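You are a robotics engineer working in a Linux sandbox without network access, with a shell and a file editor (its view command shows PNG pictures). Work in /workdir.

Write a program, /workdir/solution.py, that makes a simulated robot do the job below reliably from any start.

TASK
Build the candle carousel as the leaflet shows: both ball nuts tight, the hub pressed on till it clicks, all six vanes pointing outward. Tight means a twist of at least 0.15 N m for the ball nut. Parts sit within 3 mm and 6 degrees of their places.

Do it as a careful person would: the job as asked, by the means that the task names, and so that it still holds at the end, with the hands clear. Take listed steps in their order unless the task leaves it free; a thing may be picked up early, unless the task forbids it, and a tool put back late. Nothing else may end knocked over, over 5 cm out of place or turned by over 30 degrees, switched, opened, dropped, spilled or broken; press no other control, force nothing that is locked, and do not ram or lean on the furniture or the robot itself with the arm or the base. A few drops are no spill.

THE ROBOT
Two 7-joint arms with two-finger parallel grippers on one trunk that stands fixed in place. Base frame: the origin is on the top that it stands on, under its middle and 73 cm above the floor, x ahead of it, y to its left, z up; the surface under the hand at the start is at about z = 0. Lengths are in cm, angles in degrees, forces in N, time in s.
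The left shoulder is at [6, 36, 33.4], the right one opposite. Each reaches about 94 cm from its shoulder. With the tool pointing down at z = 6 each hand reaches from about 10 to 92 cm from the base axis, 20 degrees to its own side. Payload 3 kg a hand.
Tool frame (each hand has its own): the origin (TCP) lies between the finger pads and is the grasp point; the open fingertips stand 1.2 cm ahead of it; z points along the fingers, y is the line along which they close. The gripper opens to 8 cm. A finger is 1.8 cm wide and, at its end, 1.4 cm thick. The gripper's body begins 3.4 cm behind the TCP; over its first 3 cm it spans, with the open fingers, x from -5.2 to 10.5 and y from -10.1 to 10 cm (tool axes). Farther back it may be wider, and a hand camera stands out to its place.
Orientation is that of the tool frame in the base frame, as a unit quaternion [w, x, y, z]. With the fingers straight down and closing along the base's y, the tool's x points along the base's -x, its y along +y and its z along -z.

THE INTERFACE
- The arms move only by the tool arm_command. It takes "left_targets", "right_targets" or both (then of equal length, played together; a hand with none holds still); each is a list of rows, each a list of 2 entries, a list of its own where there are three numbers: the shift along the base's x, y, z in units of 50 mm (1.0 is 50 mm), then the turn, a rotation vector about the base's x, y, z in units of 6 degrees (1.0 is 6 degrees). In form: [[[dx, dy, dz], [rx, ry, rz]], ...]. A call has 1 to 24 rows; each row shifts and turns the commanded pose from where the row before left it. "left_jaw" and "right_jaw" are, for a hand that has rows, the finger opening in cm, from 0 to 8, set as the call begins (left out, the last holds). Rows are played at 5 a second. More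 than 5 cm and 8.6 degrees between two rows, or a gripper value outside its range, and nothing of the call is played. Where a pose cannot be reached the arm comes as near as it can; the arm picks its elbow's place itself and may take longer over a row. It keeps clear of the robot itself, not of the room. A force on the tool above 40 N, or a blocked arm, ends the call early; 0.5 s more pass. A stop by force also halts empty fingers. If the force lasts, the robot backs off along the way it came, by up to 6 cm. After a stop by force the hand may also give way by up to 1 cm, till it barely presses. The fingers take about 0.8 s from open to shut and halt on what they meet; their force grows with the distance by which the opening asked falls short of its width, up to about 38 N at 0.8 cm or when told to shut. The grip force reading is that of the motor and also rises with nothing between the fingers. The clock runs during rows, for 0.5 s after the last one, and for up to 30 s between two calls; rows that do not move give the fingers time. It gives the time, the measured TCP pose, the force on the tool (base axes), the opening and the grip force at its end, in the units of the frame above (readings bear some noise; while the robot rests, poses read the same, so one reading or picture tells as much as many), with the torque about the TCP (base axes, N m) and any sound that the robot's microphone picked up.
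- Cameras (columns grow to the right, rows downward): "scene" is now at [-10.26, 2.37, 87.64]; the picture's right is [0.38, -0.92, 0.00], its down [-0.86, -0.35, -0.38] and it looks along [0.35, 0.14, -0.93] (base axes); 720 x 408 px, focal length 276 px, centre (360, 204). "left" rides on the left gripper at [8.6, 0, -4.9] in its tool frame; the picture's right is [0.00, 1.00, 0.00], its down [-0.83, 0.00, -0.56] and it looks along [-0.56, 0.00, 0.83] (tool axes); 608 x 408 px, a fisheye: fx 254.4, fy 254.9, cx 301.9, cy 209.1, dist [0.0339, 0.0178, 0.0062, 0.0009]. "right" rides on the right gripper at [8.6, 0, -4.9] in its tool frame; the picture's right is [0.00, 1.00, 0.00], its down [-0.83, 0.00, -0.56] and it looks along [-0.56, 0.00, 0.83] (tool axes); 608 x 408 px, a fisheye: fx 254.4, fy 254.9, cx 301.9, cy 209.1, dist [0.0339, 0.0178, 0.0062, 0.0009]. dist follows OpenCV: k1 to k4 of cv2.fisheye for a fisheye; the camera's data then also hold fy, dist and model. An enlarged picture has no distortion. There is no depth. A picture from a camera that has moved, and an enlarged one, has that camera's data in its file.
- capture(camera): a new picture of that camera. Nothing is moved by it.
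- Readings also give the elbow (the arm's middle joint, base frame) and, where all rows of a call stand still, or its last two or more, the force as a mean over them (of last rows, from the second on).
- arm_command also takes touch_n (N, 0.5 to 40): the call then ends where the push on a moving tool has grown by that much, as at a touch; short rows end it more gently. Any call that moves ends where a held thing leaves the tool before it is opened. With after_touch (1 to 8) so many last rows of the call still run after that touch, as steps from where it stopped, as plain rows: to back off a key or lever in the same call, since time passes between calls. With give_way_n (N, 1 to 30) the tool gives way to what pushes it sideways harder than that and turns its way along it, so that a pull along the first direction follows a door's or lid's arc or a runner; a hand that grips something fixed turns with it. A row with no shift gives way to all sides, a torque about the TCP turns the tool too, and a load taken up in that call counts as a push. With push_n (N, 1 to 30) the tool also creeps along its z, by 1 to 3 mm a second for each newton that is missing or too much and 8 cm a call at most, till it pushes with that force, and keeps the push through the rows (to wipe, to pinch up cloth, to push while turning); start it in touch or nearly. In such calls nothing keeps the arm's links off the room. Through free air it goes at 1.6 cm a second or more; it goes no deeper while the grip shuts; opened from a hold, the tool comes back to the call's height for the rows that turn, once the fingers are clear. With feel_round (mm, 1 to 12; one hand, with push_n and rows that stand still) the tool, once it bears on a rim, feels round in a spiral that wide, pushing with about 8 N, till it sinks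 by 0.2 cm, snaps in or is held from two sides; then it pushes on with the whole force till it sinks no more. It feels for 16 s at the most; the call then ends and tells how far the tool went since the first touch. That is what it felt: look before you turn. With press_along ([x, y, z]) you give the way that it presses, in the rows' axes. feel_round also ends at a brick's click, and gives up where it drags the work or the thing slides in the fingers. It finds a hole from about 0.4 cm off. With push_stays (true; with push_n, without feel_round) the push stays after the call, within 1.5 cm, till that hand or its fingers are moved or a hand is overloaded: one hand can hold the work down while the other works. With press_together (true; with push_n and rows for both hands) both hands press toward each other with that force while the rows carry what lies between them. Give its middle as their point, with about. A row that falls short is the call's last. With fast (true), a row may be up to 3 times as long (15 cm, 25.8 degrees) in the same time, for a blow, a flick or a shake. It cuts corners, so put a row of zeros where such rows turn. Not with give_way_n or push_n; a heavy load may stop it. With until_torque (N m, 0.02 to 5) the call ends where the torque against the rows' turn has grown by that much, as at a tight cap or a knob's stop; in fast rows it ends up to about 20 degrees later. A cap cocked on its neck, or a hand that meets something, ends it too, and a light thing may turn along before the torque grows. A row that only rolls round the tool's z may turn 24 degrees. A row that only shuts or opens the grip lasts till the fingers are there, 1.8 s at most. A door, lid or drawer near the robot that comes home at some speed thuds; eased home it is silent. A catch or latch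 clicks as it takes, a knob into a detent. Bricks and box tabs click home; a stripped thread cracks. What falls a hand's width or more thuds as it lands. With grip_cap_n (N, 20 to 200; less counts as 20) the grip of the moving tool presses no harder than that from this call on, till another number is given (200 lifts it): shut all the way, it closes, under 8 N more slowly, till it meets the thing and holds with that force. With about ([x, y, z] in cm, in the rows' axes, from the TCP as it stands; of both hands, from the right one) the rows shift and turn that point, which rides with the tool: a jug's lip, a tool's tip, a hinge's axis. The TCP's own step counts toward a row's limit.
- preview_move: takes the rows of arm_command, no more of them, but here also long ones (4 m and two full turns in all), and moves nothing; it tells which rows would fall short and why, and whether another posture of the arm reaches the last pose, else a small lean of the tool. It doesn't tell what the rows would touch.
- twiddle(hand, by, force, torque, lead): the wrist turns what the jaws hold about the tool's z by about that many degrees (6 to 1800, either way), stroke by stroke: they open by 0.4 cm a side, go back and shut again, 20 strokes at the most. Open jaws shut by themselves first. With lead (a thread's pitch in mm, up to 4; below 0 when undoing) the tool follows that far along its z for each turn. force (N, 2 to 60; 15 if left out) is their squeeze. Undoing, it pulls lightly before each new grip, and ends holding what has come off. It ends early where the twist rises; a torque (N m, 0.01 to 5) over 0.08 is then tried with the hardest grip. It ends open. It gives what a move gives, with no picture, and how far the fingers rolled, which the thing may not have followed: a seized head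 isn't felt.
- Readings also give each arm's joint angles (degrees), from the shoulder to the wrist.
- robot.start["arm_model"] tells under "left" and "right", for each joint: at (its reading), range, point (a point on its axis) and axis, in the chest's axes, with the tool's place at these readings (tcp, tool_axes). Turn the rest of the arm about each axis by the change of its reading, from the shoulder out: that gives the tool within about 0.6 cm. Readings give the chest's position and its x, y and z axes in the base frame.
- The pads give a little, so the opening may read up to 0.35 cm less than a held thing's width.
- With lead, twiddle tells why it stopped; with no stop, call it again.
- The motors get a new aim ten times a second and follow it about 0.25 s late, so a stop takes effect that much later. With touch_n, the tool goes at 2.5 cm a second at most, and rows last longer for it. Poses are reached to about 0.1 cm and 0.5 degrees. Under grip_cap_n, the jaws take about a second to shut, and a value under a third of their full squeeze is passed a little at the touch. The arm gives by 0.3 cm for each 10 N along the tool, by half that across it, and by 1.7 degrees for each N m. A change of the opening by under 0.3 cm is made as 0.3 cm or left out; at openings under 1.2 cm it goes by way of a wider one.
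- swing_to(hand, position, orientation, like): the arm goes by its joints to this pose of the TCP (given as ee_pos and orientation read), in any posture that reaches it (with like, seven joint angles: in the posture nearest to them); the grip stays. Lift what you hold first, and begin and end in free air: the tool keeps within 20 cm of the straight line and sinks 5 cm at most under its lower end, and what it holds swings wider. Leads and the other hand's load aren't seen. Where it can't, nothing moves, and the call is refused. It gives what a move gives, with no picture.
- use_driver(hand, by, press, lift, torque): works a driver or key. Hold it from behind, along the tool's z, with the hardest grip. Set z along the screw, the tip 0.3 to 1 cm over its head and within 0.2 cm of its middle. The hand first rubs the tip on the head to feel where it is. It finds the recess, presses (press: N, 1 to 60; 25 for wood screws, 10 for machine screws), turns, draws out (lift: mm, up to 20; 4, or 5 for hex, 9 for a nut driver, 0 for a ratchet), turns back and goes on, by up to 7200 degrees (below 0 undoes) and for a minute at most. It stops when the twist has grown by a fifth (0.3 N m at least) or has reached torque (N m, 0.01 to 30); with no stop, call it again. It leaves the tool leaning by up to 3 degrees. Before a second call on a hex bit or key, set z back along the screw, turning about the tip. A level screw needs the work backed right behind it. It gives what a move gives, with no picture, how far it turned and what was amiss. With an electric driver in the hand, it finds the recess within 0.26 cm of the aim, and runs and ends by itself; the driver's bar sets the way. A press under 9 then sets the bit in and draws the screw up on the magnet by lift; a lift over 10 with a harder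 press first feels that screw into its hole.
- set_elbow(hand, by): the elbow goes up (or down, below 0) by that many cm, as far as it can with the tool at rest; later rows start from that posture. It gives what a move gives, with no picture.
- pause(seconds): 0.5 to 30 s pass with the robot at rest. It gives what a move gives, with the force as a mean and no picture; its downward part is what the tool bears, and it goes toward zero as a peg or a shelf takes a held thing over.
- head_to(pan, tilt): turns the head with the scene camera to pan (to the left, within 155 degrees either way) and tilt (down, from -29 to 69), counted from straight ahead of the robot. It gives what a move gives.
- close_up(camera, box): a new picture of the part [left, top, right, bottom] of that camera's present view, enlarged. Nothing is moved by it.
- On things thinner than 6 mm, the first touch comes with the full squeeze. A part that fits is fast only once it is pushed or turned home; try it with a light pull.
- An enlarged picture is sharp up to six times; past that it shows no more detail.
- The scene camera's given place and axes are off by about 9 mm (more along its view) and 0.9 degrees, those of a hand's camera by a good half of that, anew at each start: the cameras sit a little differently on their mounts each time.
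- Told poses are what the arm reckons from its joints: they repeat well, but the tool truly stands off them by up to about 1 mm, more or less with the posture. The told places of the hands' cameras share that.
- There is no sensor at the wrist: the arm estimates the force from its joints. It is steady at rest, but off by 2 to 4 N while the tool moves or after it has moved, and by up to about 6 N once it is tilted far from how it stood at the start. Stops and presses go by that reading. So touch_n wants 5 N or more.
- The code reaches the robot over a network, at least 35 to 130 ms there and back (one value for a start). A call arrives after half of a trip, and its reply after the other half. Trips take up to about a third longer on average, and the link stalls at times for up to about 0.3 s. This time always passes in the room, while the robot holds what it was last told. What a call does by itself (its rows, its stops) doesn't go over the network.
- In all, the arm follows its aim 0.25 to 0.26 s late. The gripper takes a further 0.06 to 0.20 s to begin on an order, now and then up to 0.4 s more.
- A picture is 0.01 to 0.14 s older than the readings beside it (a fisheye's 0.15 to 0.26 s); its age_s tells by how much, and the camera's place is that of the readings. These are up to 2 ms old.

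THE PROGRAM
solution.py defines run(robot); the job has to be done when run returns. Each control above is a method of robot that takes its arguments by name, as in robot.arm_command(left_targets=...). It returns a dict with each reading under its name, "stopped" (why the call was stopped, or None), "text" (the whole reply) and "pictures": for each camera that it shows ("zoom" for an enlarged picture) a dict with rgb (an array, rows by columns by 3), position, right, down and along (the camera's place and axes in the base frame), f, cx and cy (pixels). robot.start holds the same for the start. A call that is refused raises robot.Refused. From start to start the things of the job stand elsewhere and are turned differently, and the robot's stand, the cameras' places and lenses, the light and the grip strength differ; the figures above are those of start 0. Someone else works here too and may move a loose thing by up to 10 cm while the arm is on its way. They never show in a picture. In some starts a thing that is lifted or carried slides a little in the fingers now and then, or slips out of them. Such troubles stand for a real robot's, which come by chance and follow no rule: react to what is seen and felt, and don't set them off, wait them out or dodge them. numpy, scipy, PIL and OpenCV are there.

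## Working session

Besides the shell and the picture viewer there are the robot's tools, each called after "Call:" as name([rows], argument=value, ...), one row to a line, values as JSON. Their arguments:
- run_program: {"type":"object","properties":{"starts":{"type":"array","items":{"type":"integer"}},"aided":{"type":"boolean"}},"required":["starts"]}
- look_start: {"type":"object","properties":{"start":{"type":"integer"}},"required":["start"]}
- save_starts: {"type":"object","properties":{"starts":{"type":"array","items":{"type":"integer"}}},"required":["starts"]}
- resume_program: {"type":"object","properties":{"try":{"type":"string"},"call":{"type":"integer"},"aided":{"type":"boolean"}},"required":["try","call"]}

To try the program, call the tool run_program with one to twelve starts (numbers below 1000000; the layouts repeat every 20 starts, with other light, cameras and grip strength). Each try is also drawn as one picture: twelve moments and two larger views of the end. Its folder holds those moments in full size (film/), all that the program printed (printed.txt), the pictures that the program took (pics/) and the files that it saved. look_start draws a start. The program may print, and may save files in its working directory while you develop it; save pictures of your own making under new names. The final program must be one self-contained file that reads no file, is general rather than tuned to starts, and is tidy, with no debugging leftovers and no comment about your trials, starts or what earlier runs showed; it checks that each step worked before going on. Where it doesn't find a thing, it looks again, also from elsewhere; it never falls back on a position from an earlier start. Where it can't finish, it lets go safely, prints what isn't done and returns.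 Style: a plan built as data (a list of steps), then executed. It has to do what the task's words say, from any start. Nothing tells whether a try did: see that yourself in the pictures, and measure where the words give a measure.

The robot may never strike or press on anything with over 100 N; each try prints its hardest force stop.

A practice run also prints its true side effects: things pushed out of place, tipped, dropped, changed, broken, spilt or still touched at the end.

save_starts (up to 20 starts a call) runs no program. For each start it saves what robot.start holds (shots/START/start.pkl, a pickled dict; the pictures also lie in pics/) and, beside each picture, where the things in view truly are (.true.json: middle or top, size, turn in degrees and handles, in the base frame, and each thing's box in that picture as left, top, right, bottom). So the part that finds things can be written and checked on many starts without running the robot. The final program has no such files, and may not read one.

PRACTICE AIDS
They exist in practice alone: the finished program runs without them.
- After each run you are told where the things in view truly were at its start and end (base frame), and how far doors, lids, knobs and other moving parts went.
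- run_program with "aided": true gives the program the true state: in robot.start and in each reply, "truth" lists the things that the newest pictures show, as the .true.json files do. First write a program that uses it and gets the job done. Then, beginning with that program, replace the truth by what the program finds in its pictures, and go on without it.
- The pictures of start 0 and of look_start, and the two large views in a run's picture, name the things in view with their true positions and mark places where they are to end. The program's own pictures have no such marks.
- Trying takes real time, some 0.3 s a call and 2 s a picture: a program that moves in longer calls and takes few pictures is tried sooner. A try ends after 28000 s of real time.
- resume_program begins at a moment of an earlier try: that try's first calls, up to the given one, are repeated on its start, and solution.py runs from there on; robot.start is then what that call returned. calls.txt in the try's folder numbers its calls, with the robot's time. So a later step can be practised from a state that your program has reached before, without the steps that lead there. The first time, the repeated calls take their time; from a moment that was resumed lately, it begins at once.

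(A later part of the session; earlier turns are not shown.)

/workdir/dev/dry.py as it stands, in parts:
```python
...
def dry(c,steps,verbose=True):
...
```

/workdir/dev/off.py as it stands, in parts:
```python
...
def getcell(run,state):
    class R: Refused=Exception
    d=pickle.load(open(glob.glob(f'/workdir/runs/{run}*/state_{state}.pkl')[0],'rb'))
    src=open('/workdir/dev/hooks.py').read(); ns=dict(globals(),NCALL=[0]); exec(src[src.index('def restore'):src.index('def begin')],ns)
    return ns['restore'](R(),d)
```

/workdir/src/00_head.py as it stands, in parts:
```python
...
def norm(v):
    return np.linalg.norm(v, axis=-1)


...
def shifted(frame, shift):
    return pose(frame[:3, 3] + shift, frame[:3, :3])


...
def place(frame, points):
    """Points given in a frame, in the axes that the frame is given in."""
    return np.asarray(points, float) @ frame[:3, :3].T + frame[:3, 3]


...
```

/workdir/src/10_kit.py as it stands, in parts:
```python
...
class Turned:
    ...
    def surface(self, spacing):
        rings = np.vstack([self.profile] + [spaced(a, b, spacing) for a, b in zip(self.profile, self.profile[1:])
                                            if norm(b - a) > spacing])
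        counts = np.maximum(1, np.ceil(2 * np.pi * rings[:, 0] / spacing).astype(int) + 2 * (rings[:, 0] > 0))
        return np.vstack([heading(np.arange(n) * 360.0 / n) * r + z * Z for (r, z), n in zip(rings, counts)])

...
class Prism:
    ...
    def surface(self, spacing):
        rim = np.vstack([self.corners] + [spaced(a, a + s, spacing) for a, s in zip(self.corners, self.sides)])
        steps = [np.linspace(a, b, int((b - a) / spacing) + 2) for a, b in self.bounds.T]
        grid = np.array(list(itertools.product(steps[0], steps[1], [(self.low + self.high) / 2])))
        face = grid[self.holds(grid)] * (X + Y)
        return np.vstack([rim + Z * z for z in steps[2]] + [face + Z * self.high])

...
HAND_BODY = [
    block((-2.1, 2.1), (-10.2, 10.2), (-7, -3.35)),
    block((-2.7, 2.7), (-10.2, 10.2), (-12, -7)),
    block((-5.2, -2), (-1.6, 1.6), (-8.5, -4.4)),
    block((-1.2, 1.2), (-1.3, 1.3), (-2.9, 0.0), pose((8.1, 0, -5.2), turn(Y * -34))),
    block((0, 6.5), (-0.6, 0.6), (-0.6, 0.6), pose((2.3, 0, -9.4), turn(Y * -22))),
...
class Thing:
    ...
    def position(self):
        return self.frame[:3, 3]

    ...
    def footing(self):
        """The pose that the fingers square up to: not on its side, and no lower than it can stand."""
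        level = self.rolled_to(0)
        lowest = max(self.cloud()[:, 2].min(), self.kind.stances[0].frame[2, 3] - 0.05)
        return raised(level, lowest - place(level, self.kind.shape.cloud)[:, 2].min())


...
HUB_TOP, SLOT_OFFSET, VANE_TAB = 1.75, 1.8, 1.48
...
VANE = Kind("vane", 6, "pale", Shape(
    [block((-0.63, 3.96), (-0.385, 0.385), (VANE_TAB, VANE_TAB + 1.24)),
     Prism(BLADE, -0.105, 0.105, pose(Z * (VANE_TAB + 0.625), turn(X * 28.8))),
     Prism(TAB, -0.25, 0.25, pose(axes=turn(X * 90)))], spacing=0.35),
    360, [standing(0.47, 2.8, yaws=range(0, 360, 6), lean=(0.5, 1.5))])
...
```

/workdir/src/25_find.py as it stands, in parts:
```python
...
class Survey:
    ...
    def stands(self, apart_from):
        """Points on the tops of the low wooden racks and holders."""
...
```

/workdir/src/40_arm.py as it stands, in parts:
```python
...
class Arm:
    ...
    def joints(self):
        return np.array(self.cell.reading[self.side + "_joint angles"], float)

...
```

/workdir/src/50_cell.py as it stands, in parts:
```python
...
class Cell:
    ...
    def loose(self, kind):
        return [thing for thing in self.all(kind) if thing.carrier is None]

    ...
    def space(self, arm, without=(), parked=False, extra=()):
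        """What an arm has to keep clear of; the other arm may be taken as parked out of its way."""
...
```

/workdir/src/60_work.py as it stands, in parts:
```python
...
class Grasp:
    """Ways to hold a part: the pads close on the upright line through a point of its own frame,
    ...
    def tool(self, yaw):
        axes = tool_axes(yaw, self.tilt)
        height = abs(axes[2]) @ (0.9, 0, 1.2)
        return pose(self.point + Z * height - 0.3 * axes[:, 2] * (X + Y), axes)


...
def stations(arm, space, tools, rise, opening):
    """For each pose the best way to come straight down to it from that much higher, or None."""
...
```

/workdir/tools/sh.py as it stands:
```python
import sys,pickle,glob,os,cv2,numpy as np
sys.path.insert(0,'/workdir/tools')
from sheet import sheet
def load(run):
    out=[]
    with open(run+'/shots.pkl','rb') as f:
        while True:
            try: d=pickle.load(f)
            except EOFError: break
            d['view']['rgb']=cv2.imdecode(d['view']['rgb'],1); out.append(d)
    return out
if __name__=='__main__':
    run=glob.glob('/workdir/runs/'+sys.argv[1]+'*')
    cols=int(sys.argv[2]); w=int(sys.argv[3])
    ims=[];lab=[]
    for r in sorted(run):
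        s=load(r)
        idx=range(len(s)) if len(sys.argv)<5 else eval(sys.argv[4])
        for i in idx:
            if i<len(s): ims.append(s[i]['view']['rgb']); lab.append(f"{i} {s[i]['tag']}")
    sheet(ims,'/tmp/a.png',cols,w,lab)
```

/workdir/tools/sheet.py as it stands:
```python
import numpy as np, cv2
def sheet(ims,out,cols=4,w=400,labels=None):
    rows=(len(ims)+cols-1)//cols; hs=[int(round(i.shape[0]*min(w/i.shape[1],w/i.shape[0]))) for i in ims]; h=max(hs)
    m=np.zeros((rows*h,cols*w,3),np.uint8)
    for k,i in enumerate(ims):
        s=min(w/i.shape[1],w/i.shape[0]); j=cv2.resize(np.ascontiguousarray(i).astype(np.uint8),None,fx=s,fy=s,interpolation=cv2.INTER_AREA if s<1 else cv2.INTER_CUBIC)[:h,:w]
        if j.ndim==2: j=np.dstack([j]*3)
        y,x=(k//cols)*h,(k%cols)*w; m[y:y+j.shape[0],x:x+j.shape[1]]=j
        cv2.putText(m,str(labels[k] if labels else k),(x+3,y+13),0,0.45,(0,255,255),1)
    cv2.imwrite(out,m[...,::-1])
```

```bash
cd /workdir && cat src/60_work.py src/70_plan.py
```

```text
# ---------------------------------------------------------------------------- choosing how to do a step

@dataclass(eq=False)
class Grasp:
    """Ways to hold a part: the pads close on the upright line through a point of its own frame,
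    and the fingertips reach down to that point."""
    point: tuple
    width: float
    tilt: float = 0.0
    yaws: tuple = tuple(range(0, 360, 15))
    cost: float = 0.0
    play: float = 1.4

    @property
    def opening(self):
        return self.width + self.play

    def tool(self, yaw):
        axes = tool_axes(yaw, self.tilt)
        height = abs(axes[2]) @ (0.9, 0, 1.2)
        return pose(self.point + Z * height - 0.3 * axes[:, 2] * (X + Y), axes)


@dataclass(eq=False)
class Step:
    """Puts one part in one of its free seats, which are poses in the carrier's frame. The part goes down
    by `entry` from where it first meets its seat; `finish` names what takes it home from there.
    With `braces`, the other hand holds the carousel meanwhile, by one of these grasps on the beam.
    Where no hand can do the step, `detour` brings the part within reach first."""
    text: str
    kind: Kind
    carrier: Kind
    seats: list
    entry: float
    grasps: list
    finish: str = "rest"
    over_spindle: bool = False
    braces: list = ()
    detour: "Step" = None

    @property
    def approach(self):
        return SPINDLE_LEVEL - self.seats[0][2, 3] if self.over_spindle else self.entry


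@dataclass(eq=False)
class Station:
    """A pose of the hand at work, with the pose above it that it comes from and the posture there."""
    tool: np.ndarray
    above: np.ndarray
    joints: np.ndarray
    cost: float


@dataclass(eq=False)
class Way:
    arm: "Arm"
    thing: Thing
    grasp: Grasp
    hold: np.ndarray
    carrier: Thing
    seat: np.ndarray
    pick: Station
    put: Station
    cost: float

    @property
    def rise(self):
        return clearing(self.thing.kind, self.grasp)


LEAST_ROOM = 0.6


def clearing(kind, grasp):
    """How far the hand has to rise to be well clear of the part."""
    return max(3.5, kind.top - grasp.point[2] + 1.5)


def stations(arm, space, tools, rise, opening):
    """For each pose the best way to come straight down to it from that much higher, or None."""
    keys = [tuple(np.round(tool[:3], 2).ravel() + 0.0) for tool in tools]
    tools = np.array(list(dict(zip(keys, tools)).values()))
    gaps = np.full(len(tools), 3.0)
    for lift in np.linspace(0, rise, int(rise / 2) + 2):
        clear = np.flatnonzero(gaps > LEAST_ROOM)
        if len(clear):
            gaps[clear] = np.minimum(gaps[clear], space.hand_gaps(raised(tools[clear], lift), opening, at_work=True))
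    best, clear = {}, np.flatnonzero(gaps > LEAST_ROOM)
    index, low = arm.postures(tools[clear]) if len(clear) else ([], [])
    if len(index):
        index = clear[index]
        above = raised(tools[index], rise)
        high, reached = arm.chain.solve(above, low, 20)
        limbs = np.minimum(*[space.ball_gaps(*limb_balls(arm.chain, joints)) for joints in (low, high)])
        room = np.minimum(arm.chain.room(low), arm.chain.room(high))
        costs = (np.maximum(2 - gaps[index], 0) ** 2 + 3 * np.maximum(1 - room, 0) ** 2 + abs(low[:, 4]) / 120
                 + 0.3 * np.maximum(3 - limbs, 0))
        for k in np.argsort(-costs):
            if reached[k] and limbs[k] > 1 and room[k] > 0.2 and abs(high[k] - low[k]).max() < 25 + 3 * rise:
                best[index[k]] = Station(tools[index[k]], above[k], high[k], costs[k])
    order = {key: k for k, key in enumerate(dict.fromkeys(keys))}
    return [best.get(order[key]) for key in keys]


def seat_turns(kind):
    """The turns about its own axis that leave a part looking the same."""
    return [upright((0, 0, 0), yaw) for yaw in np.arange(0, 360, kind.repeat or 15)]


class Planner:
    def __init__(self, cell):
        self.cell, self.arm, self.shunned = cell, cell.left, []

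    def free_seats(self, step):
        """Each as (the carrier, the seat in its frame)."""
        taken = [thing for thing in self.cell.all(step.kind) if thing.carrier]
        return [(carrier, seat) for carrier in self.cell.all(step.carrier) for seat in step.seats
                if all(norm(thing.position - (carrier.frame @ seat)[:3, 3]) > 0.9 for thing in taken)]

    def ways(self, step, arm, grasp):
        picks, holds = [], [grasp.tool(yaw) for yaw in grasp.yaws]
        for thing in self.cell.loose(step.kind):
            found = stations(arm, self.cell.space(arm, [thing], parked=True), [thing.footing() @ hold for hold in holds],
                             clearing(step.kind, grasp), grasp.opening)
            picks += [(thing, hold, pick) for hold, pick in zip(holds, found) if pick]
        return self.ways_from(step, arm, grasp, picks)

    def ways_from(self, step, arm, grasp, picks):
        """The ways to a free seat from each of some picks, given as (the part, the hold on it, the station)."""
        seats = [(carrier, seat @ spin) for carrier, seat in self.free_seats(step) for spin in seat_turns(step.kind)
                 if not step.braces or (carrier.frame[:3, :3] @ seat[:3, 3])[1] * arm.outward > 0]
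        pairs = [(*pick, *seat) for pick in picks for seat in seats]
        if not pairs:
            return []
        puts = stations(arm, self.cell.space(arm, parked=True),
                        [carrier.frame @ seat @ hold for _, hold, _, carrier, seat in pairs],
                        step.approach + 2, grasp.width + RELEASE_PLAY)
        return [Way(arm, thing, grasp, hold, carrier, seat, pick, put,
                    self.first_cost(arm, grasp) + pick.cost + put.cost + abs(pick.joints - put.joints).max() / 300)
                for (thing, hold, pick, carrier, seat), put in zip(pairs, puts) if put]

    def first_cost(self, arm, grasp):
        return grasp.cost + 0.4 * (arm is not self.arm)

    def merit(self, way):
        """A way's cost, with a surcharge for each like it that has failed."""
        alike = [arm is way.arm and abs(joints - station.joints).max() < 20
                 for arm, joints in self.shunned for station in (way.pick, way.put)]
        return way.cost + 2 * sum(alike)

    def passable(self, way):
        arm, load = way.arm, boxes_of(way.thing.kind.shape.solids, inverse(way.hold))
        legs = [(self.cell.space(arm, parked=True), arm.joints, way.pick.joints, way.grasp.opening, []),
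                (self.cell.space(arm, [way.thing], parked=True), way.pick.joints, way.put.joints, way.grasp.width, load)]
        for leg in legs:
            try:
                arm.route(*leg)
            except Failed:
                self.shunned.append((arm, leg[2]))
                return False
        return True

    def brace(self, step, way):
        """Where the other hand can hold the beam, clear of the room that the working hand turns in."""
        helper, beam = self.cell.other(way.arm), self.cell.all(BEAM)[0]
        swept = place(pose(way.arm.tool[:3, 3] + Z * 2.8), column((0, 0), 11, 14))
        found = stations(helper, self.cell.space(helper, [beam], extra=[swept]),
                         [beam.frame @ grasp.tool(grasp.yaws[0]) for grasp in step.braces], BRACE_RISE, BRACE_OPENING)
        if not any(found):
            raise Failed("the other hand can't get hold of the beam")
        return min(((station.cost + grasp.cost, station) for station, grasp in zip(found, step.braces) if station),
                   key=lambda pair: pair[0])[1]

    def spare_place(self, way):
        """A free spot on the table at which the hand can lay its part down: (the part's pose, the station)."""
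        arm, cloud, hold = way.arm, way.thing.kind.shape.cloud, inverse(way.arm.grip)
        space = self.cell.space(arm)
        taken = cKDTree(space.points[:, :2])
        spots = [upright((x, y, 0), yaw) for x in range(16, 48, 3) for y in range(-30, 46, 3) for yaw in range(0, 360, 30)]
        spots = [spot for spot in spots if taken.query(place(spot, cloud[::5])[:, :2])[0].min() > 3.5]
        spots.sort(key=lambda spot: norm((spot @ hold - arm.tool)[:3] * (8, 8, 8, 1)).sum())
        found = stations(arm, space, [spot @ hold for spot in spots[:150]], way.rise, way.grasp.opening)
        if not any(found):
            raise Failed(f"there is no room to lay the {way.thing.kind.name} down")
        return min(((spot, station) for spot, station in zip(spots, found) if station), key=lambda pair: pair[1].cost)

    def choose(self, step):
        """The roomiest way to take a loose part to a free seat, or None."""
        untried = sorted(itertools.product(self.cell.arms, step.grasps), key=lambda pair: self.first_cost(*pair))
        ways = []
        for _ in range(8):
            while untried and (not ways or min(map(self.merit, ways)) > self.first_cost(*untried[0]) + 0.5):
                ways += self.ways(step, *untried.pop(0))
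            if ways:
                way = min(ways, key=self.merit)
                if self.passable(way):
                    self.arm = way.arm
                    return way
        return None

    def choose_anew(self, step, way):
        """A way on from here for a part as it now sits in the fingers, or None."""
        arm = way.arm
        ways = self.ways_from(step, arm, way.grasp, [(way.thing, inverse(arm.grip), Station(arm.tool, arm.tool, arm.joints, 0))])
        return next(filter(self.passable, sorted(ways, key=self.merit)[:5]), None)


RELEASE_PLAY, BRACE_OPENING, BRACE_RISE = 0.8, 4.4, 4.5


# ---------------------------------------------------------------------------- the plan

def seats(places, yaw=0.0):
    return [upright(at, yaw) for at in places]


CUP_DEPTH, PIN_DEPTH = 0.8, 1.45
SPINDLE_LEVEL = FOOT_TOP - PIN_DEPTH + SPINDLE_TOP
BEAM_LEVEL = FOOT_TOP + PILLAR.top
NUT_LEVEL = BEAM_LEVEL + BEAM.top
HUB_BORE = 1.25
RODS = (-ROD_OFFSET, ROD_OFFSET)

SET_TEALIGHT = Step(
    "set a tealight in its recess", TEALIGHT, FOOT, seats((x, y, FOOT_TOP - CUP_DEPTH) for x, y in CUPS), CUP_DEPTH,
    [Grasp((0, 0, 1.05), 3.8, tilt, cost=abs(tilt) / 20) for tilt in (0, -15, 15, -30, -45)])
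SET_TURNTABLE = Step(
    "stand the turntable's pin in the foot", TURNTABLE, FOOT, seats([(0, 0, FOOT_TOP - PIN_DEPTH)], 90), PIN_DEPTH,
    [Grasp((0, 0, 15.1), 0.6, play=2.4)])
SET_TREE = Step(
    "stand a tree in the turntable", TREE, TURNTABLE,
    seats((x, 0, DISC_TOP - TREE_PEG) for x in (-TREE_OFFSET, TREE_OFFSET)), TREE_PEG,
    [Grasp((0, 0, 1.25), 2.5, tilt, cost=cost) for tilt, cost in ((-45, 0), (-35, 0.2), (-55, 0.2))])
SET_PILLAR = Step(
    "slide a pillar over a rod", PILLAR, FOOT, seats((x, 0, FOOT_TOP) for x in RODS), ROD_TOP - FOOT_TOP,
    [Grasp((0, 0, 9.2), 2.58, tilt, cost=abs(tilt) / 15) for tilt in (0, -15, 15, -30)])
SET_BEAM = Step(
    "lay the beam over the spindle and the rods", BEAM, FOOT, seats([(0, 0, BEAM_LEVEL)]), ROD_TOP - BEAM_LEVEL,
    [Grasp((side * x, 0, 0.25), 2.8, tilt, (yaw + 90 - 90 * side,), cost + abs(tilt) / 15)
     for x, yaw, cost in ((4.2, 0, 0), (3.4, 0, 0.2), (5.0, 0, 0.2), (6.6, 180, 0.5), (8.0, 180, 0.8))
     for side in (1, -1) for tilt in (0, -20)],
    over_spindle=True)
SCREW_NUT = Step(
    "screw a ball nut tight", NUT, FOOT, seats((x, 0, NUT_LEVEL) for x in RODS), ROD_TOP - NUT_LEVEL,
    [Grasp((0, 0, 0.45), 2.4)], "screw",
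    braces=[Grasp((side * 8.2, 0, -0.3), 2.8, tilt, (90 + 90 * side,), abs(tilt - 35) / 30)
            for side in (1, -1) for tilt in (25, 35, 45, 55)])
PRESS_HUB = Step(
    "press the hub on the spindle", HUB, TURNTABLE, seats([(0, 0, SPINDLE_TOP - HUB_BORE)]), HUB_BORE,
    [Grasp((0, 0, 0.3), 5.7, tilt, cost=abs(tilt) / 10) for tilt in (0, -15, 15)], "press")
SHUNT_VANE = Step(
    "move a vane to a handier slot of its rack", VANE, RACK_SLOT, [np.eye(4)], VANE_TAB,
    [Grasp((1.0, 0, VANE_TAB + 0.25), 0.78, tilt, (180,), abs(tilt + 48) / 20, 1.2) for tilt in (-48, -54, -42)])
SET_VANE = Step(
    "plug a vane into the hub", VANE, HUB,
    [upright(heading(yaw) * SLOT_OFFSET + Z * (HUB_TOP - VANE_TAB), yaw) for yaw in np.arange(0, 360, 60.0)], VANE_TAB,
    [Grasp((1.2, 0, VANE_TAB + 0.25), 0.78, tilt, (yaw,), abs(tilt) / 20 + yaw / 90, 1.2)
     for yaw in (0, 180) for tilt in (0, -15, 15, -30, 30)],
    detour=SHUNT_VANE)

PLAN = ([SET_TEALIGHT] * 4 + [SET_TURNTABLE] + [SET_TREE] * 2 + [SET_PILLAR] * 2 + [SET_BEAM] + [SCREW_NUT] * 2
        + [PRESS_HUB] + [SET_VANE] * 6)
```

```bash
cd /workdir && cat src/65_build.py
```

```text
# ---------------------------------------------------------------------------- doing a step

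PITCH, FREE_TURNS, TIGHT, BEAM_WIDTH = 0.1, 4.0, 0.22, 2.74
TURNING_GRASP = Grasp((0, 0, 1.0), 2.4)


class Job:
    """One part on its way from the table to its seat."""

    def __init__(self, planner, step, way):
        self.planner, self.cell, self.step, self.way = planner, planner.cell, step, way
        self.arm, self.thing, self.carrier = way.arm, way.thing, way.carrier
        self.name, self.threaded = step.kind.name, False

    def seat(self, height=0.0):
        """The part's pose at that height over its seat."""
        frame = self.carrier.frame @ self.way.seat
        return shifted(frame, frame[:3, 2] * height)

    def mouth(self, height=0.0):
        return self.seat(self.step.entry + height)

    def on_spindle(self, height=0.0):
        return pose(place(self.cell.all(TURNTABLE)[0].frame, Z * (SPINDLE_TOP + height)), self.seat()[:3, :3])

    def tool_for(self, frame):
        return frame @ inverse(self.arm.grip)

    def held_frame(self):
        return self.arm.tool @ self.arm.grip

    # seeing

    def check_grip(self, view):
        """Measures how the held part sits in the fingers; it may have slid down or swung between the pads."""
        arm, kind, across = self.arm, self.step.kind, unit(self.arm.tool[:3, 1] * (X + Y))
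        pivot = pose(place(arm.tool, Z * 0.4), np.column_stack([np.cross(across, Z), across, Z]))
        spin = kind.repeat > 0
        firm = Freedom(pivot, np.array([0.1, 0.1, 0.02, 0.3, 0.3, spin]), np.array([0.1, 0.1, 0, 0, 0, 0]))
        slid = Freedom(pivot, np.array([0.3, 0.1, 0.5, 0.5, 10, spin]), np.array([0.4, 0, 1.0, 0, 24, 0]))
        sighting = plainest(fit([view], kind.shape, self.held_frame(), freedom) for freedom in (firm, slid))
        if sighting.match < 0.3:
            raise Failed(f"the {self.name} does not sit in the fingers as it should")
        self.thing.frame, arm.grip = sighting.frame, inverse(arm.tool) @ sighting.frame
        view.load = [Thing(kind, sighting.frame)]
        if angle_between(arm.grip[:3, 2], self.way.hold[2, :3]) > 7 and not self.threaded:
            raise Slid(f"the {self.name} has slid in the fingers")

    def look_at_held(self, *more):
        view = self.arm.look(np.vstack([place(self.held_frame(), self.step.kind.shape.cloud), *more]))
        self.check_grip(view)
        return view

    def peek(self, point):
        """Moves aside, no farther than needed, so that the camera sees a point past the held part."""
        arm = self.arm
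        tools = [shifted(arm.tool, heading(yaw) * far) for far in (0, 1.5, 2.5, 3.5) for yaw in np.arange(0, 360, 45.0)]
        gaps = self.cell.space(arm).hand_gaps(np.array(tools), arm.gap, arm.load())
        ring, fingers = point + around(0.7, 1) * 0.7 + Z * 0.05, Shape(hand_shape(arm.gap)[0], grain=9, spacing=9)
        shown = []
        for tool, gap in zip(tools, gaps):
            rays = ring + np.linspace(0.01, 1, 60)[:, None, None] * (place(tool, arm.mount[:3, 3]) - ring)
            screens = [(self.step.kind.shape, tool @ arm.grip), (fingers, tool)]
            screens += [(other.kind.shape, other.frame) for other in self.cell.near(self.thing) if other.carrier]
            hidden = np.any([shape.holds(place(inverse(frame), rays)) for shape, frame in screens], (0, 1))
            shown.append(1 - hidden.mean() - 0.08 * norm(tool[:3, 3] - arm.tool[:3, 3]) - (gap < min(gaps[0], 1.2) - 0.1))
        best = tools[int(np.argmax(shown))]
        if best is not tools[0] and arm.can_reach(best):
            arm.move(best, 1.0, rest=2)
        return arm.look()

    # handling

    def pick(self):
        arm, thing, way = self.arm, self.thing, self.way
        self.cell.other(arm).park()
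        arm.set_jaw(way.grasp.opening)
        arm.travel(way.pick.joints, way.pick.above)
        first = arm.look()
        self.cell.locate(thing, [first], 1.0)
        goal = thing.footing() @ way.hold
        if not arm.can_reach(raised(goal, way.rise), goal):
            raise Failed(f"the arm does not get down to the {self.name}")
        arm.move(raised(goal, way.rise))
        if arm.move(raised(goal, 0.2), 0.5, rest=2, touch_n=8):
            raise Failed(f"the hand met something on its way to the {self.name}")
        self.cell.locate(thing, [arm.look(thing.cloud()), first], 0.3)
        arm.move_exactly(thing.footing() @ way.hold, 0.09)
        arm.set_jaw(0)
        if abs(arm.gap - way.grasp.width + 0.07) > 0.22:
            raise Failed(f"the fingers missed the {self.name}")
        arm.held, arm.grip = thing, inverse(arm.tool) @ thing.frame
        arm.grip = shifted(arm.grip, -Y * place(arm.grip, way.grasp.point + 0.25 * Z)[1])
        if arm.move(raised(arm.tool, way.rise), 1.0, rest=1):
            raise Failed(f"the {self.name} did not come up")
        if self.step.detour and lean_of(thing.frame) < 5:
            self.cell.things.append(Thing(self.step.detour.carrier, thing.footing()))
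        self.look_at_held()

    def lay_down(self, spot, station):
        arm = self.arm
        arm.travel(station.joints, station.above)
        arm.move(raised(station.tool, -0.1), 0.3, touch_n=7)
        self.let_go(self.way.grasp.opening)
        self.thing.frame = spot
        self.cell.locate(self.thing, [arm.look()], 1.0)

    def let_go(self, opening):
        self.arm.set_jaw(opening)
        self.arm.held = None
        self.arm.move(raised(self.arm.tool, self.way.rise), 1.5, rest=2)

    def line_up(self, target, mouth):
        """Brings the held part to just over a mouth, measuring both it and the thing that has the mouth.
        A part that is already threaded on the spindle can't be moved aside for the first look."""
        first = self.arm.look() if self.threaded else self.peek(mouth()[:3, 3])
        self.check_grip(first)
        if not self.threaded:
            self.cell.locate_built(target, first)
        self.arm.move(self.tool_for(mouth(1.5)), 1.0)
        self.arm.move(self.tool_for(mouth(0.5)), 0.5, rest=2)
        second = self.look_at_held(mouth()[:3, 3] + CORNERS * (3, 3, 0))
        if not self.threaded:
            self.cell.locate(target, [second, first], 0.3)
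        self.arm.move_exactly(self.tool_for(mouth(0.25)))

    def lower(self, frame, step, force):
        """Lowers the held part toward a pose till it bears; tells how far it is still above it."""
        self.arm.move(self.tool_for(frame), step, touch_n=force)
        self.thing.frame = self.held_frame()
        return self.thing.position[2] - frame[2, 3]

    def enter(self, target, mouth):
        """Starts the held part into a mouth: by sight, and where that fails by feel."""
        for attempt in range(4):
            self.line_up(target, mouth)
            if self.lower(mouth(-0.55), 0.1, 7) < 0.25:
                return
            if attempt:
                self.arm.play([STILL] * 3, push_n=8, feel_round=3, press_along=[0, 0, -1])
                miss = self.held_frame()[:3, 3] - mouth()[:3, 3]
                if miss[2] < -0.3:
                    return self.cell.relocate(target, shifted(target.frame, miss * (X + Y)))
            self.arm.move(raised(self.arm.tool, 2.0), 1.0, rest=1)
        raise Failed(f"the {self.name} did not go in")

    def put(self):
        arm, way = self.arm, self.way
        arm.travel(way.put.joints, way.put.above)
        if self.step.over_spindle:
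            self.enter(self.cell.all(TURNTABLE)[0], self.on_spindle)
            self.threaded = True
            self.lower(self.mouth(1.5), 0.3, 10)
        getattr(self, self.step.finish)()
        self.let_go(way.grasp.width + RELEASE_PLAY)
        self.check_seat()
        if self.carrier.kind in KIT:
            self.thing.carrier = self.carrier
        else:
            self.cell.things.remove(self.carrier)

    def check_seat(self):
        """Looks whether the part has stayed where it was let go."""
        thing, left_at = self.thing, self.thing.frame
        self.cell.locate(thing, [self.arm.look(thing.cloud())], 0.5)
        if norm(thing.position - left_at[:3, 3]) > 0.6:
            raise Failed(f"the {self.name} has not stayed in its seat")
        thing.frame = self.seat()

    def rest(self):
        self.enter(self.carrier, self.mouth)
        for force in (10, 14, 18):
            if self.thing.position[2] > self.seat(1.5)[2, 3]:
                self.lower(self.seat(0.6), 0.25, force)
            short = self.lower(self.seat(-0.12), 0.1, force)
            if short < 0.35:
                return
        raise Failed(f"the {self.name} stopped {short:.1f} cm short of its seat")

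    def brace(self):
        """The other hand forks the beam's far end, so that the carousel can't turn along with a nut."""
        helper, foot = self.cell.other(self.arm), self.cell.all(FOOT)[0]
        station = self.planner.brace(self.step, self.way)
        hold = inverse(foot.frame) @ station.tool
        helper.set_jaw(BRACE_OPENING)
        helper.travel(station.joints, station.above)
        self.cell.locate(foot, [helper.look()], 1.0)
        helper.move(raised(foot.frame @ hold, BRACE_RISE))
        if helper.move(raised(foot.frame @ hold, 0.2), 0.5, rest=2, touch_n=8):
            raise Failed("the other hand met something on its way to the beam")
        self.cell.locate(foot, [helper.look()], 0.3)
        helper.move_exactly(foot.frame @ hold, 0.09)
        helper.set_jaw(BEAM_WIDTH + 0.6)
        return helper

    def regrip(self, wind_back_to=None):
        arm = self.arm
        if arm.gap < self.way.grasp.width + 0.35:
            arm.set_jaw(self.way.grasp.width + RELEASE_PLAY)
        if wind_back_to is not None:
            if arm.roll(arm.roll_range()[0]) or arm.move(pose(wind_back_to, arm.tool[:3, :3]), rest=1):
                raise Failed("the hand met something")
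        arm.set_jaw(0)
        if abs(arm.gap - self.way.grasp.width) > 0.35:
            raise Failed(f"the fingers lost the {self.name}")

    def screw(self):
        """Runs the nut down stroke by stroke, the carousel free to centre itself under the hand. Then, with the
        carousel held fast, turns on till the twist keeps rising at once from each fresh grip."""
        arm, hold = self.arm, TURNING_GRASP.tool(0)
        self.enter(self.carrier, self.mouth)
        self.lower(self.seat(), 0.1, 5)
        arm.set_jaw(self.way.grasp.opening)
        arm.move_exactly(upright(np.r_[self.seat()[:2, 3], self.thing.position[2]], yaw_of(arm.tool @ inverse(hold))) @ hold)
        helper = self.brace()
        self.regrip()
        start, turns, stalls = arm.tool[:3, 3], 0.0, 0
        lowest = max(self.seat()[2, 3], NUT_LEVEL) + hold[2, 3]
        while stalls < 3:
            if turns > 9:
                raise Failed(f"the {self.name} does not get tight")
            if turns > FREE_TURNS and helper.gap > BEAM_WIDTH + 0.3:
                helper.set_jaw(0)
                if abs(helper.gap - BEAM_WIDTH) > 0.35:
                    raise Failed("the other hand missed the beam")
            yaw, stroke = yaw_of(arm.tool), arm.roll_range()[1]
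            if turns > FREE_TURNS:
                stopped = arm.roll(stroke, 6 if stalls else 12, until_torque=TIGHT)
            else:
                stopped = arm.move(raised(arm.tool, -PITCH)) or arm.roll(stroke)
            gained = (yaw - yaw_of(arm.tool) + 20) % 360 - 20
            turns += gained / 360
            stalls = stalls + 1 if stopped and gained < 40 else max(stalls - 1, 0)
            self.regrip(np.r_[start[:2], max(start[2] - turns * PITCH + 0.05, lowest)] if arm.roll_range()[1] < 70 else None)
        arm.roll(55, 5)
        arm.set_jaw(self.way.grasp.width + RELEASE_PLAY)
        helper.set_jaw(BRACE_OPENING)
        helper.move(raised(helper.tool, BRACE_RISE), 1.5, rest=2)
        self.cell.locate(self.carrier, [helper.look()], 1.0)
        self.thing.frame = self.seat()

    def press(self):
        """Pushes the hub down the spindle, harder each time, till it clicks."""
        self.enter(self.carrier, self.mouth)
        self.lower(self.seat(), 0.1, 6)
        for depth in (0.5, 0.75, 0.95):
            self.lower(self.seat(-depth), 0.1, 34)
            if self.cell.heard("snap", "click"):
                return
        raise Failed(f"the {self.name} did not click")

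    def recover(self, failure):
        """Backs off after a failed attempt and finds out where things are now. Gives a way on if the part is still held."""
        arm, way, cell = self.arm, self.way, self.cell
        cell.call("pause", seconds=1.0)
        if arm.held and not way.grasp.width / 2 < arm.gap < way.grasp.width + 0.35:
            arm.held = None
        if not arm.held:
            arm.set_jaw(max(arm.gap, way.grasp.opening))
            self.planner.shunned.append((arm, way.pick.joints))
            cell.things.remove(self.thing)
            cell.recount(arm, self.thing.position)
            return None
        arm.rise_to(max(arm.tool[2, 3] + 2, way.put.above[2, 3] * (norm(arm.tool[:2, 3] - way.put.tool[:2, 3]) < 5)))
        if not isinstance(failure, Slid):
            self.planner.shunned.append((arm, way.put.joints))
            cell.recount(arm, self.carrier.position)
        onward = self.planner.choose_anew(self.step, way) if self.step.finish == "rest" else None
        if not onward:
            self.lay_down(*self.planner.spare_place(way))
        return onward


def carry_out(cell, planner, step):
    way = None
    for _ in range(6):
        way = way or planner.choose(step)
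        if not way and step.detour:
            carry_out(cell, planner, step.detour)
            way = planner.choose(step)
        if not way:
            raise Failed(f"no hand can take a {step.kind.name} to its place")
        job = Job(planner, step, way)
        try:
            if not way.arm.held:
                job.pick()
            return job.put()
        except Failed as failure:
            print(f"{failure}; trying again")
            way = job.recover(failure)
    raise Failed(f"the {step.kind.name} did not get to its place")
```

```bash
cd /workdir && cat dev/hooks.py dev/e9.py dev/dry.py tools/r.sh tools/b.sh tools/l.sh; cat /tmp/p2.py
```

```text
# ======== development hooks
import pickle, time, traceback, base64, zlib
np.set_printoptions(precision=2,suppress=True,linewidth=170)
LAST=[None]
WATCH=('nut','hub')
LOGF=open('log.txt','w'); NCALL=[0]; NVIEW=[0]; T0=time.time()
def say(*a): print(*[round(float(x),2) if isinstance(x,(float,np.floating)) else x for x in a],file=LOGF,flush=True)
def dump(d):
    with open('shots.pkl','ab') as f: pickle.dump(d,f)
def keep(view,tag,**kw):
    d=dict(view.__dict__); d['cache']={}; d['load']=[]; d['rgb']=cv2.imencode('.png',view.rgb)[1]
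    dump(dict(tag=tag,view=d,**kw))
STD=('left_','right_','t:','chest','head pan','left joints','right joints')
def extra(r): return [l[:170] for l in r['text'].split('\n') if l and not l.startswith(STD)]
def st(a,tag=''):
    r=a.cell.reading; h=a.side
    say(tag,'t',r['t'],a.tool[:3,3],'F',a.force,'T',r[h+'_wrist_torque'],'gap',a.gap,r[h+'_grip_force'],extra(r))
class Proxy:
    def __init__(s,r): s.r=r; s.start=r.start; s.Refused=r.Refused
    def __getattr__(s,name):
        f=getattr(s.r,name)
        def g(**k):
            try: r=f(**k)
            except s.Refused as e: say('  REFUSED',name,str(e)[:200],np.round(k.get('like',[])),LAST[0] and LAST[0].get(k.get('hand','left')+'_joint angles')); raise
            NCALL[0]+=1
            if 'left_joint angles' in r: LAST[0]=r
            h=k.get('hand') or ('left' if 'left_targets' in k else 'right' if 'right_targets' in k else None)
            if r.get('truth'):
                with open('truth.pkl','ab') as tf: pickle.dump((NCALL[0],r['truth']),tf)
            if name=='preview_move':
                if 'fall short' in r['text']: say('  #%d preview'%NCALL[0],r['text'][:300])
            elif h:
                o={a:b for a,b in k.items() if a not in('hand','left_targets','right_targets','position','orientation','like')}
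                say('  #%d'%NCALL[0],name[:5],h[0],len(k.get(h+'_targets',[])),o or '','t',r['t'],np.array(r[h+'_ee_pos']),'F',np.array(r[h+'_wrist_force']).round(1),'g',r[h+'_finger_gap'],(r['stopped'] or '')[8:80],[l for l in extra(r) if 'ound' in l or 'lick' in l or 'short' in l or 'thud' in l or name in('twiddle',)] or '')
            return r
        return g
_look=Arm.look
def look(s,points=None):
    v=_look(s,points); v.id=NVIEW[0]; NVIEW[0]+=1; keep(v,'v',side=s.side,tool=s.tool,gap=s.gap,call=NCALL[0]); return v
Arm.look=look
_fit=fit; QUIET=[True]; FITS=[]
def fit(views,shape,frame,freedom,others=()):
    s=_fit(views,shape,frame,freedom,others)
    if not QUIET[0]:
        name=[k.name for k in (*KIT,LEAFLET,RACK_SLOT) if k.shape is shape]; name=name[0] if name else '?'
        say('  fit',name,[v.id for v in views],'m',s.match,s.frame[:3,3],'d',s.frame[:3,3]-frame[:3,3],turn_vector(s.frame[:3,:3]@frame[:3,:3].T).round(1),'lean',lean_of(s.frame))
        with open('fits.pkl','ab') as f: pickle.dump(dict(name=name,ids=[v.id for v in views],start=frame,frame=s.frame,match=s.match,freedom=dict(freedom.__dict__),others=[(o.kind.name,o.frame) for o in [*others,*views[0].load]],parts=[([k.name for k in KIT if k.shape is sh][0],fr) for sh,fr in getattr(shape,'parts',[])]),f)
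    return s
_find=Survey.find
def find(s,*a,**k):
    q=QUIET[0]; QUIET[0]=True; r=_find(s,*a,**k); QUIET[0]=q
    say('  found',[(t.kind.name,*t.position.round(1).tolist(),round(yaw_of(t.frame)),round(lean_of(t.frame))) for t in r]); return r
Survey.find=find
_choose=Planner.choose
def choose(s,*a,**k):
    t=time.process_time(); w=_choose(s,*a,**k)
    if not w: say('WAY none',time.process_time()-t); return w
    ty=lambda T: round(np.degrees(np.arctan2(-T[0,1],T[1,1])))
    say('WAY',w.thing.kind.name,w.thing.position,w.arm.side,'tilt',w.grasp.tilt,'yaws',ty(w.pick.tool),ty(w.put.tool),'cost',w.cost,w.pick.cost,w.put.cost,w.pick.joints.round(),w.put.joints.round(),'cpu',time.process_time()-t); return w
Planner.choose=choose
_recover=Job.recover; NREC=[0]
def recover(s,f):
    say('TROUBLE',f); NREC[0]+=1; save_state(s.cell,'r%d'%NREC[0]); return _recover(s,f)
Job.recover=recover
def save_state(cell,tag):
    s={k:v for k,v in cell.robot.start.items() if k!='pictures'}
    s['pictures']={a.side:{**a.lens,'rgb':a.lens['rgb'].shape} for a in cell.arms}
    d=dict(start=s,ncall=NCALL[0],reading={k:v for k,v in cell.reading.items() if k not in('pictures','arm_model')},
        things=[(t.kind.name,t.frame,cell.things.index(t.carrier) if t.carrier else None) for t in cell.things],stands=cell.stands,
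        arms=[(a.mounting,cell.things.index(a.held) if a.held else None,a.grip) for a in cell.arms])
    pickle.dump(d,open(f'state_{tag}.pkl','wb')); say('STATE',tag,'call',NCALL[0],'real',round(time.time()-T0))
def restore(robot,d):
    s=d['start']
    for p in s['pictures'].values():
        if isinstance(p['rgb'],tuple): p['rgb']=np.zeros(p['rgb'],np.uint8)
    robot.start=s; cell=Cell(robot); cell.reading=d['reading']; NCALL[0]=d['ncall']
    K={k.name:k for k in (*KIT,LEAFLET,RACK_SLOT)}
    cell.things=[Thing(K[n],f) for n,f,c in d['things']]
    for t,(n,f,c) in zip(cell.things,d['things']): t.carrier=None if c is None else cell.things[c]
    if d['ncall']==603: cell.all(HUB)[0].frame=upright((49.7,-28.1,0),-7)
    cell.stands=np.vstack([d['stands']]+([column((42.5,-13),4.5,2)] if d['ncall']==486 else [])); cell.floor=0.0
    for a,(m,h,g) in zip(cell.arms,d['arms']): a.mounting=m; a.held=None if h is None else cell.things[h]; a.grip=g
    return cell
def begin(robot):
    robot=Proxy(robot)
    if 'STATE' in globals(): cell=restore(robot,pickle.loads(zlib.decompress(base64.b64decode(STATE))))
    else:
        cell=Cell(robot); cell.take_stock(); save_state(cell,0)
    QUIET[0]=False
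    return cell

def run(robot):
    import resource
    cell=begin(robot); p=Planner(cell); bad=[]
    say('RSS',resource.getrusage(0).ru_maxrss//1000)
    for k,step in list(enumerate(PLAN))[FROM:UPTO]:
        try:
            carry_out(cell,p,step); save_state(cell,k+1)
        except Exception as e:
            say(traceback.format_exc()); print('FAILED',k,e); say('FAILED',k,e); save_state(cell,'f%d'%k)
            if any(a.held for a in cell.arms) or step.kind not in (TEALIGHT,TREE,VANE) or not isinstance(e,Failed): break
    else:
        for a in cell.arms: a.park()
    say('END rss',resource.getrusage(0).ru_maxrss//1000,'cpu',time.process_time())
exec(open('/workdir/dev/off.py').read())
def setarm(c,a,j):
    T=a.chain.forward(j)[0][0]; x,y,z,w=Rotation.from_matrix(T[:3,:3]).as_quat()
    c.reading.update({a.side+'_ee_pos':T[:3,3].tolist(),a.side+'_orientation':[w,x,y,z],a.side+'_joint angles':list(j)})
def parked(a):
    T=pose(a.chain.shoulder*(X+Y)+(33,3*a.outward,54),tool_axes(0)); j=a.postures(T[None])[1]; return j[abs(j[:,4]).argmin()]
def dry(c,steps,verbose=True):
    p=Planner(c); out=[]
    for step in steps:
        t=time.process_time()
        w=p.choose(step)
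        if not w and step.detour:
            w=p.choose(step.detour)
            if w:
                out.append('[shunt%d %s %.1f]'%(w.grasp.tilt,w.carrier.position[:2].round(),w.cost)); setarm(c,w.arm,w.put.joints); w.thing.frame=w.carrier.frame; c.things.remove(w.carrier); w=p.choose(step)
        if not w: out.append('FAIL '+step.kind.name); continue
        if step.detour: c.things.append(Thing(RACK_SLOT,w.thing.frame))
        o=c.other(w.arm); setarm(c,o,parked(o)); setarm(c,w.arm,w.put.joints)
        b=''
        if step.braces:
            setarm(c,w.arm,w.arm.chain.solve(w.put.tool[None],w.put.joints)[0][0])
            try: b='/b%.1f'%p.brace(step,w).cost
            except Failed: b='/NOBRACE'
            setarm(c,w.arm,w.put.joints)
        car=w.carrier; w.thing.frame=car.frame@w.seat; w.thing.carrier=car
        out.append('%s:%s%d%s/%.1f%s%s'%(step.kind.name[:3],w.arm.side[0],w.grasp.tilt,'R' if w.grasp.yaws==(180,) and step.kind is VANE else '',w.cost,b,'(%ds)'%(time.process_time()-t) if time.process_time()-t>6 else ''))
    return ' '.join(out)
#!/bin/bash
# r.sh from upto [run state]
(cat /workdir/dev/e9.py; echo "FROM,UPTO=$1,$2") > /tmp/e.py; /workdir/tools/b.sh /tmp/e.py $3 $4
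#!/bin/bash
# usage: b.sh experiment.py [run state]
cd /workdir; cat src/*.py dev/hooks.py $1 > solution.py
if [ -n "$2" ]; then python3 - "$2" "$3" <<'PY'
import sys,glob,base64,zlib,pickle
f=glob.glob(f'/workdir/runs/{sys.argv[1]}*/state_{sys.argv[2]}.pkl')[0]; b=open(f,'rb').read()
open('/workdir/solution.py','a').write(f"\nSTATE={base64.b64encode(zlib.compress(b))!r}\n"); print(f,'call',pickle.loads(b)['ncall'])
PY
fi
python3 -m py_compile solution.py; date
#!/bin/bash
# brief log: l.sh run [pattern]
cat /workdir/runs/$1*/log.txt | grep -v '^    ' | grep -v -e ' swing ' -e '^  File' | sed 's/  */ /g; s/\[ /[/g; s/arm_c //; s/00000000[0-9]*//g; s/99999999[0-9]*/9/g' | cut -c1-${2:-170}
exec(open('/workdir/dev/dry.py').read())
for dy,foot,yaw in ((0,(31.6,5.5),0),(0,(28,7.2),25),(0,(36.8,5.1),40),(10,(33.6,14.2),10),(10,(29.6,14.1),30),(10,(34.4,18),50)):
    c=getcell('041',13)
    for t in c.loose(VANE): t.frame=shifted(t.frame,Y*(dy+.15))
    c.stands=c.stands[c.stands[:,1]>20]+Y*dy
    f=c.all(FOOT)[0]; c.relocate(f,upright((*foot,0),yaw_of(f.frame)))
    h=c.all(HUB)[0]; h.frame=h.frame@upright((0,0,0),yaw)
    print(dy,foot,dry(c,[SET_VANE]*6),flush=True)
```

```bash
cd /workdir && cat dev/off.py | head -80; cat > /tmp/p3.py <<'E'
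exec(open('/workdir/dev/dry.py').read())
for dy in (0,10):
    c=getcell('041',13)
    for t in c.loose(VANE): t.frame=shifted(t.frame,Y*(dy+.15))
    c.stands=c.stands[c.stands[:,1]>20]+Y*dy
    v=min(c.loose(VANE),key=lambda t:t.position[0]+t.position[1]); print(v.position)
    for arm in c.arms:
      for yaw in (0,180):
        for tilt in (-60,-54,-48,-42,-30,-15,0,15,30,45):
            g=Grasp((1.0,0,VANE_TAB+.25),.78,tilt,(yaw,),0,1.2); T=v.footing()@g.tool(yaw)
            sp=c.space(arm,[v],parked=True)
            s=stations(arm,sp,[T],3.5,g.opening)[0]
            pts=np.vstack([place(T@b.frame,b.surface(.3)) for b in HAND_BODY[:3]]); d=norm(pts[:,:2]-(6,36)); 
            if s: print(dy,arm.side,yaw,tilt,'cost %.1f'%s.cost,'dist %.1f z %.1f'%(d.min(),pts[d.argmin(),2]),s.joints.round())
E
python3 /tmp/p3.py
```

```text
import sys,glob,json,pickle,time
sys.path.insert(0,'/workdir/tools')
from sh import load
from sheet import sheet
for f in sorted(glob.glob('/workdir/src/*.py')): exec(compile(open(f).read(),f,'exec'))
np.set_printoptions(precision=2,suppress=True,linewidth=170)
def views(run):
    out=[]
    for d in load(glob.glob('/workdir/runs/'+run+'*')[0]):
        v=View.__new__(View); v.load=[]; v.__dict__.update(d['view']); v.meta=d; v.cache={}; out.append(v)
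    return out
def truth(n):
    f=glob.glob(f'/workdir/shots/{n%20}/**/*scene.true.json',recursive=True)[0]
    return json.load(open(f))
def draw(view,shape,frame,img=None,col=(0,255,0),k=1,others=()):
    if img is None: img=cv2.resize(view.rgb,None,fx=k,fy=k,interpolation=cv2.INTER_CUBIC)
    p,_=outline(view,shape,frame,others)
    for u,v in (view.project(place(frame,p))+0.5)*k-0.5:
        if 0<=int(round(v))<img.shape[0] and 0<=int(round(u))<img.shape[1]: img[int(round(v)),int(round(u))]=col
    return img
def cal11(n,tags=('wide',)):
    CAL=pickle.load(open('/tmp/cal11.pkl','rb')); V=[v for v in views(f'011_start{n}') if v.meta['tag'] in tags]
    for v in V:
        v.camera=v.told@CAL[n,v.meta['side']][0]
        if v.dist is not None: v.grey=table_grey(v)
    return V
def flat_rgb(v,z,xs=(0,72),ys=(-58,64),g=0.2):
    P=np.stack(np.meshgrid(np.arange(xs[1],xs[0],-g),np.arange(ys[1],ys[0],-g),[z],indexing='ij'),-1)[:,:,0]
    return v.sample(v.rgb,v.project(P))*v.shows(P)[...,None]
def ray(v,px):
    d=(np.array(px,float)-v.centre)/v.focal; r=norm(d)
    if v.dist is not None:
        th=r
        for _ in range(20): th=r/np.polyval([*v.dist[::-1],1],th**2)
        loc=np.r_[d/r*np.sin(th),np.cos(th)]
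    else: loc=unit(np.r_[d,1])
    return v.camera[:3,:3]@loc
def onz(v,px,z=0):
    d=ray(v,px); return v.eye+d*(z-v.eye[2])/d[2]
def tri(*obs):
    A=np.zeros((3,3));b=np.zeros(3)
    for v,px in obs:
        d=ray(v,px);M=np.eye(3)-np.outer(d,d);A+=M;b+=M@v.eye
    return np.linalg.solve(A,b)
def fits(run):
    F=[]
    try:
        with open(glob.glob('/workdir/runs/'+run+'*')[0]+'/fits.pkl','rb') as f:
            while True: F.append(pickle.load(f))
    except EOFError: return F
def dimfit(vs,shape,frame,free=(1,1,1,0,0,0,1,1,0),others=(),reaches=(10,8,6,4,3,2)):
    """pose + radial %, vertical %, y-extra %"""
    from scipy.optimize import least_squares
    free=np.array(free,bool); x=np.zeros(9)
    def W(x,p): return place(pose(frame[:3,3]+x[:3],turn(x[3:6])@frame[:3,:3]),p*(1+np.array([x[6],x[6]+x[8],x[7]])/100))
    for reach in reaches:
        fd=[]
        for v in vs:
            p,t=outline(v,shape,pose(frame[:3,3]+x[:3],turn(x[3:6])@frame[:3,:3]),others)
            if len(p)>5: fd.append((v,p,*nearest_edges(v,W(x,p),t@frame[:3,:3].T,reach if v.dist is None else min(reach,3))))
        def res(z):
            y=x.copy(); y[free]=z
            return np.concatenate([np.sum((v.project(W(y,p))-px)*n,1)*np.sqrt(w) for v,p,px,n,w in fd])
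        r=least_squares(res,x[free],loss='cauchy',f_scale=reach/5); x[free]=r.x
    return frame[:3,3]+x[:3],x[3:6],x[6:],np.median(abs(r.fun))
def getcell(run,state):
    class R: Refused=Exception
    d=pickle.load(open(glob.glob(f'/workdir/runs/{run}*/state_{state}.pkl')[0],'rb'))
    src=open('/workdir/dev/hooks.py').read(); ns=dict(globals(),NCALL=[0]); exec(src[src.index('def restore'):src.index('def begin')],ns)
    return ns['restore'](R(),d)
[24.49 29.93  0.42]
0 left 0 -42 cost 2.1 dist 11.5 z 7.5 [ 68.   0. -28. 171. -43.  48.  -9.]
0 left 180 0 cost 2.4 dist 9.4 z 15.3 [  49.    9.  -38.  162. -152.  -12. -106.]
0 left 180 15 cost 1.8 dist 10.3 z 7.3 [ 47.  15.  -2. 157. 151. -21. -17.]
0 right 0 -42 cost 1.0 dist 11.5 z 7.5 [ 36.  54.  47. 115.  38. -22. 104.]
[24.49 39.93  0.42]
```

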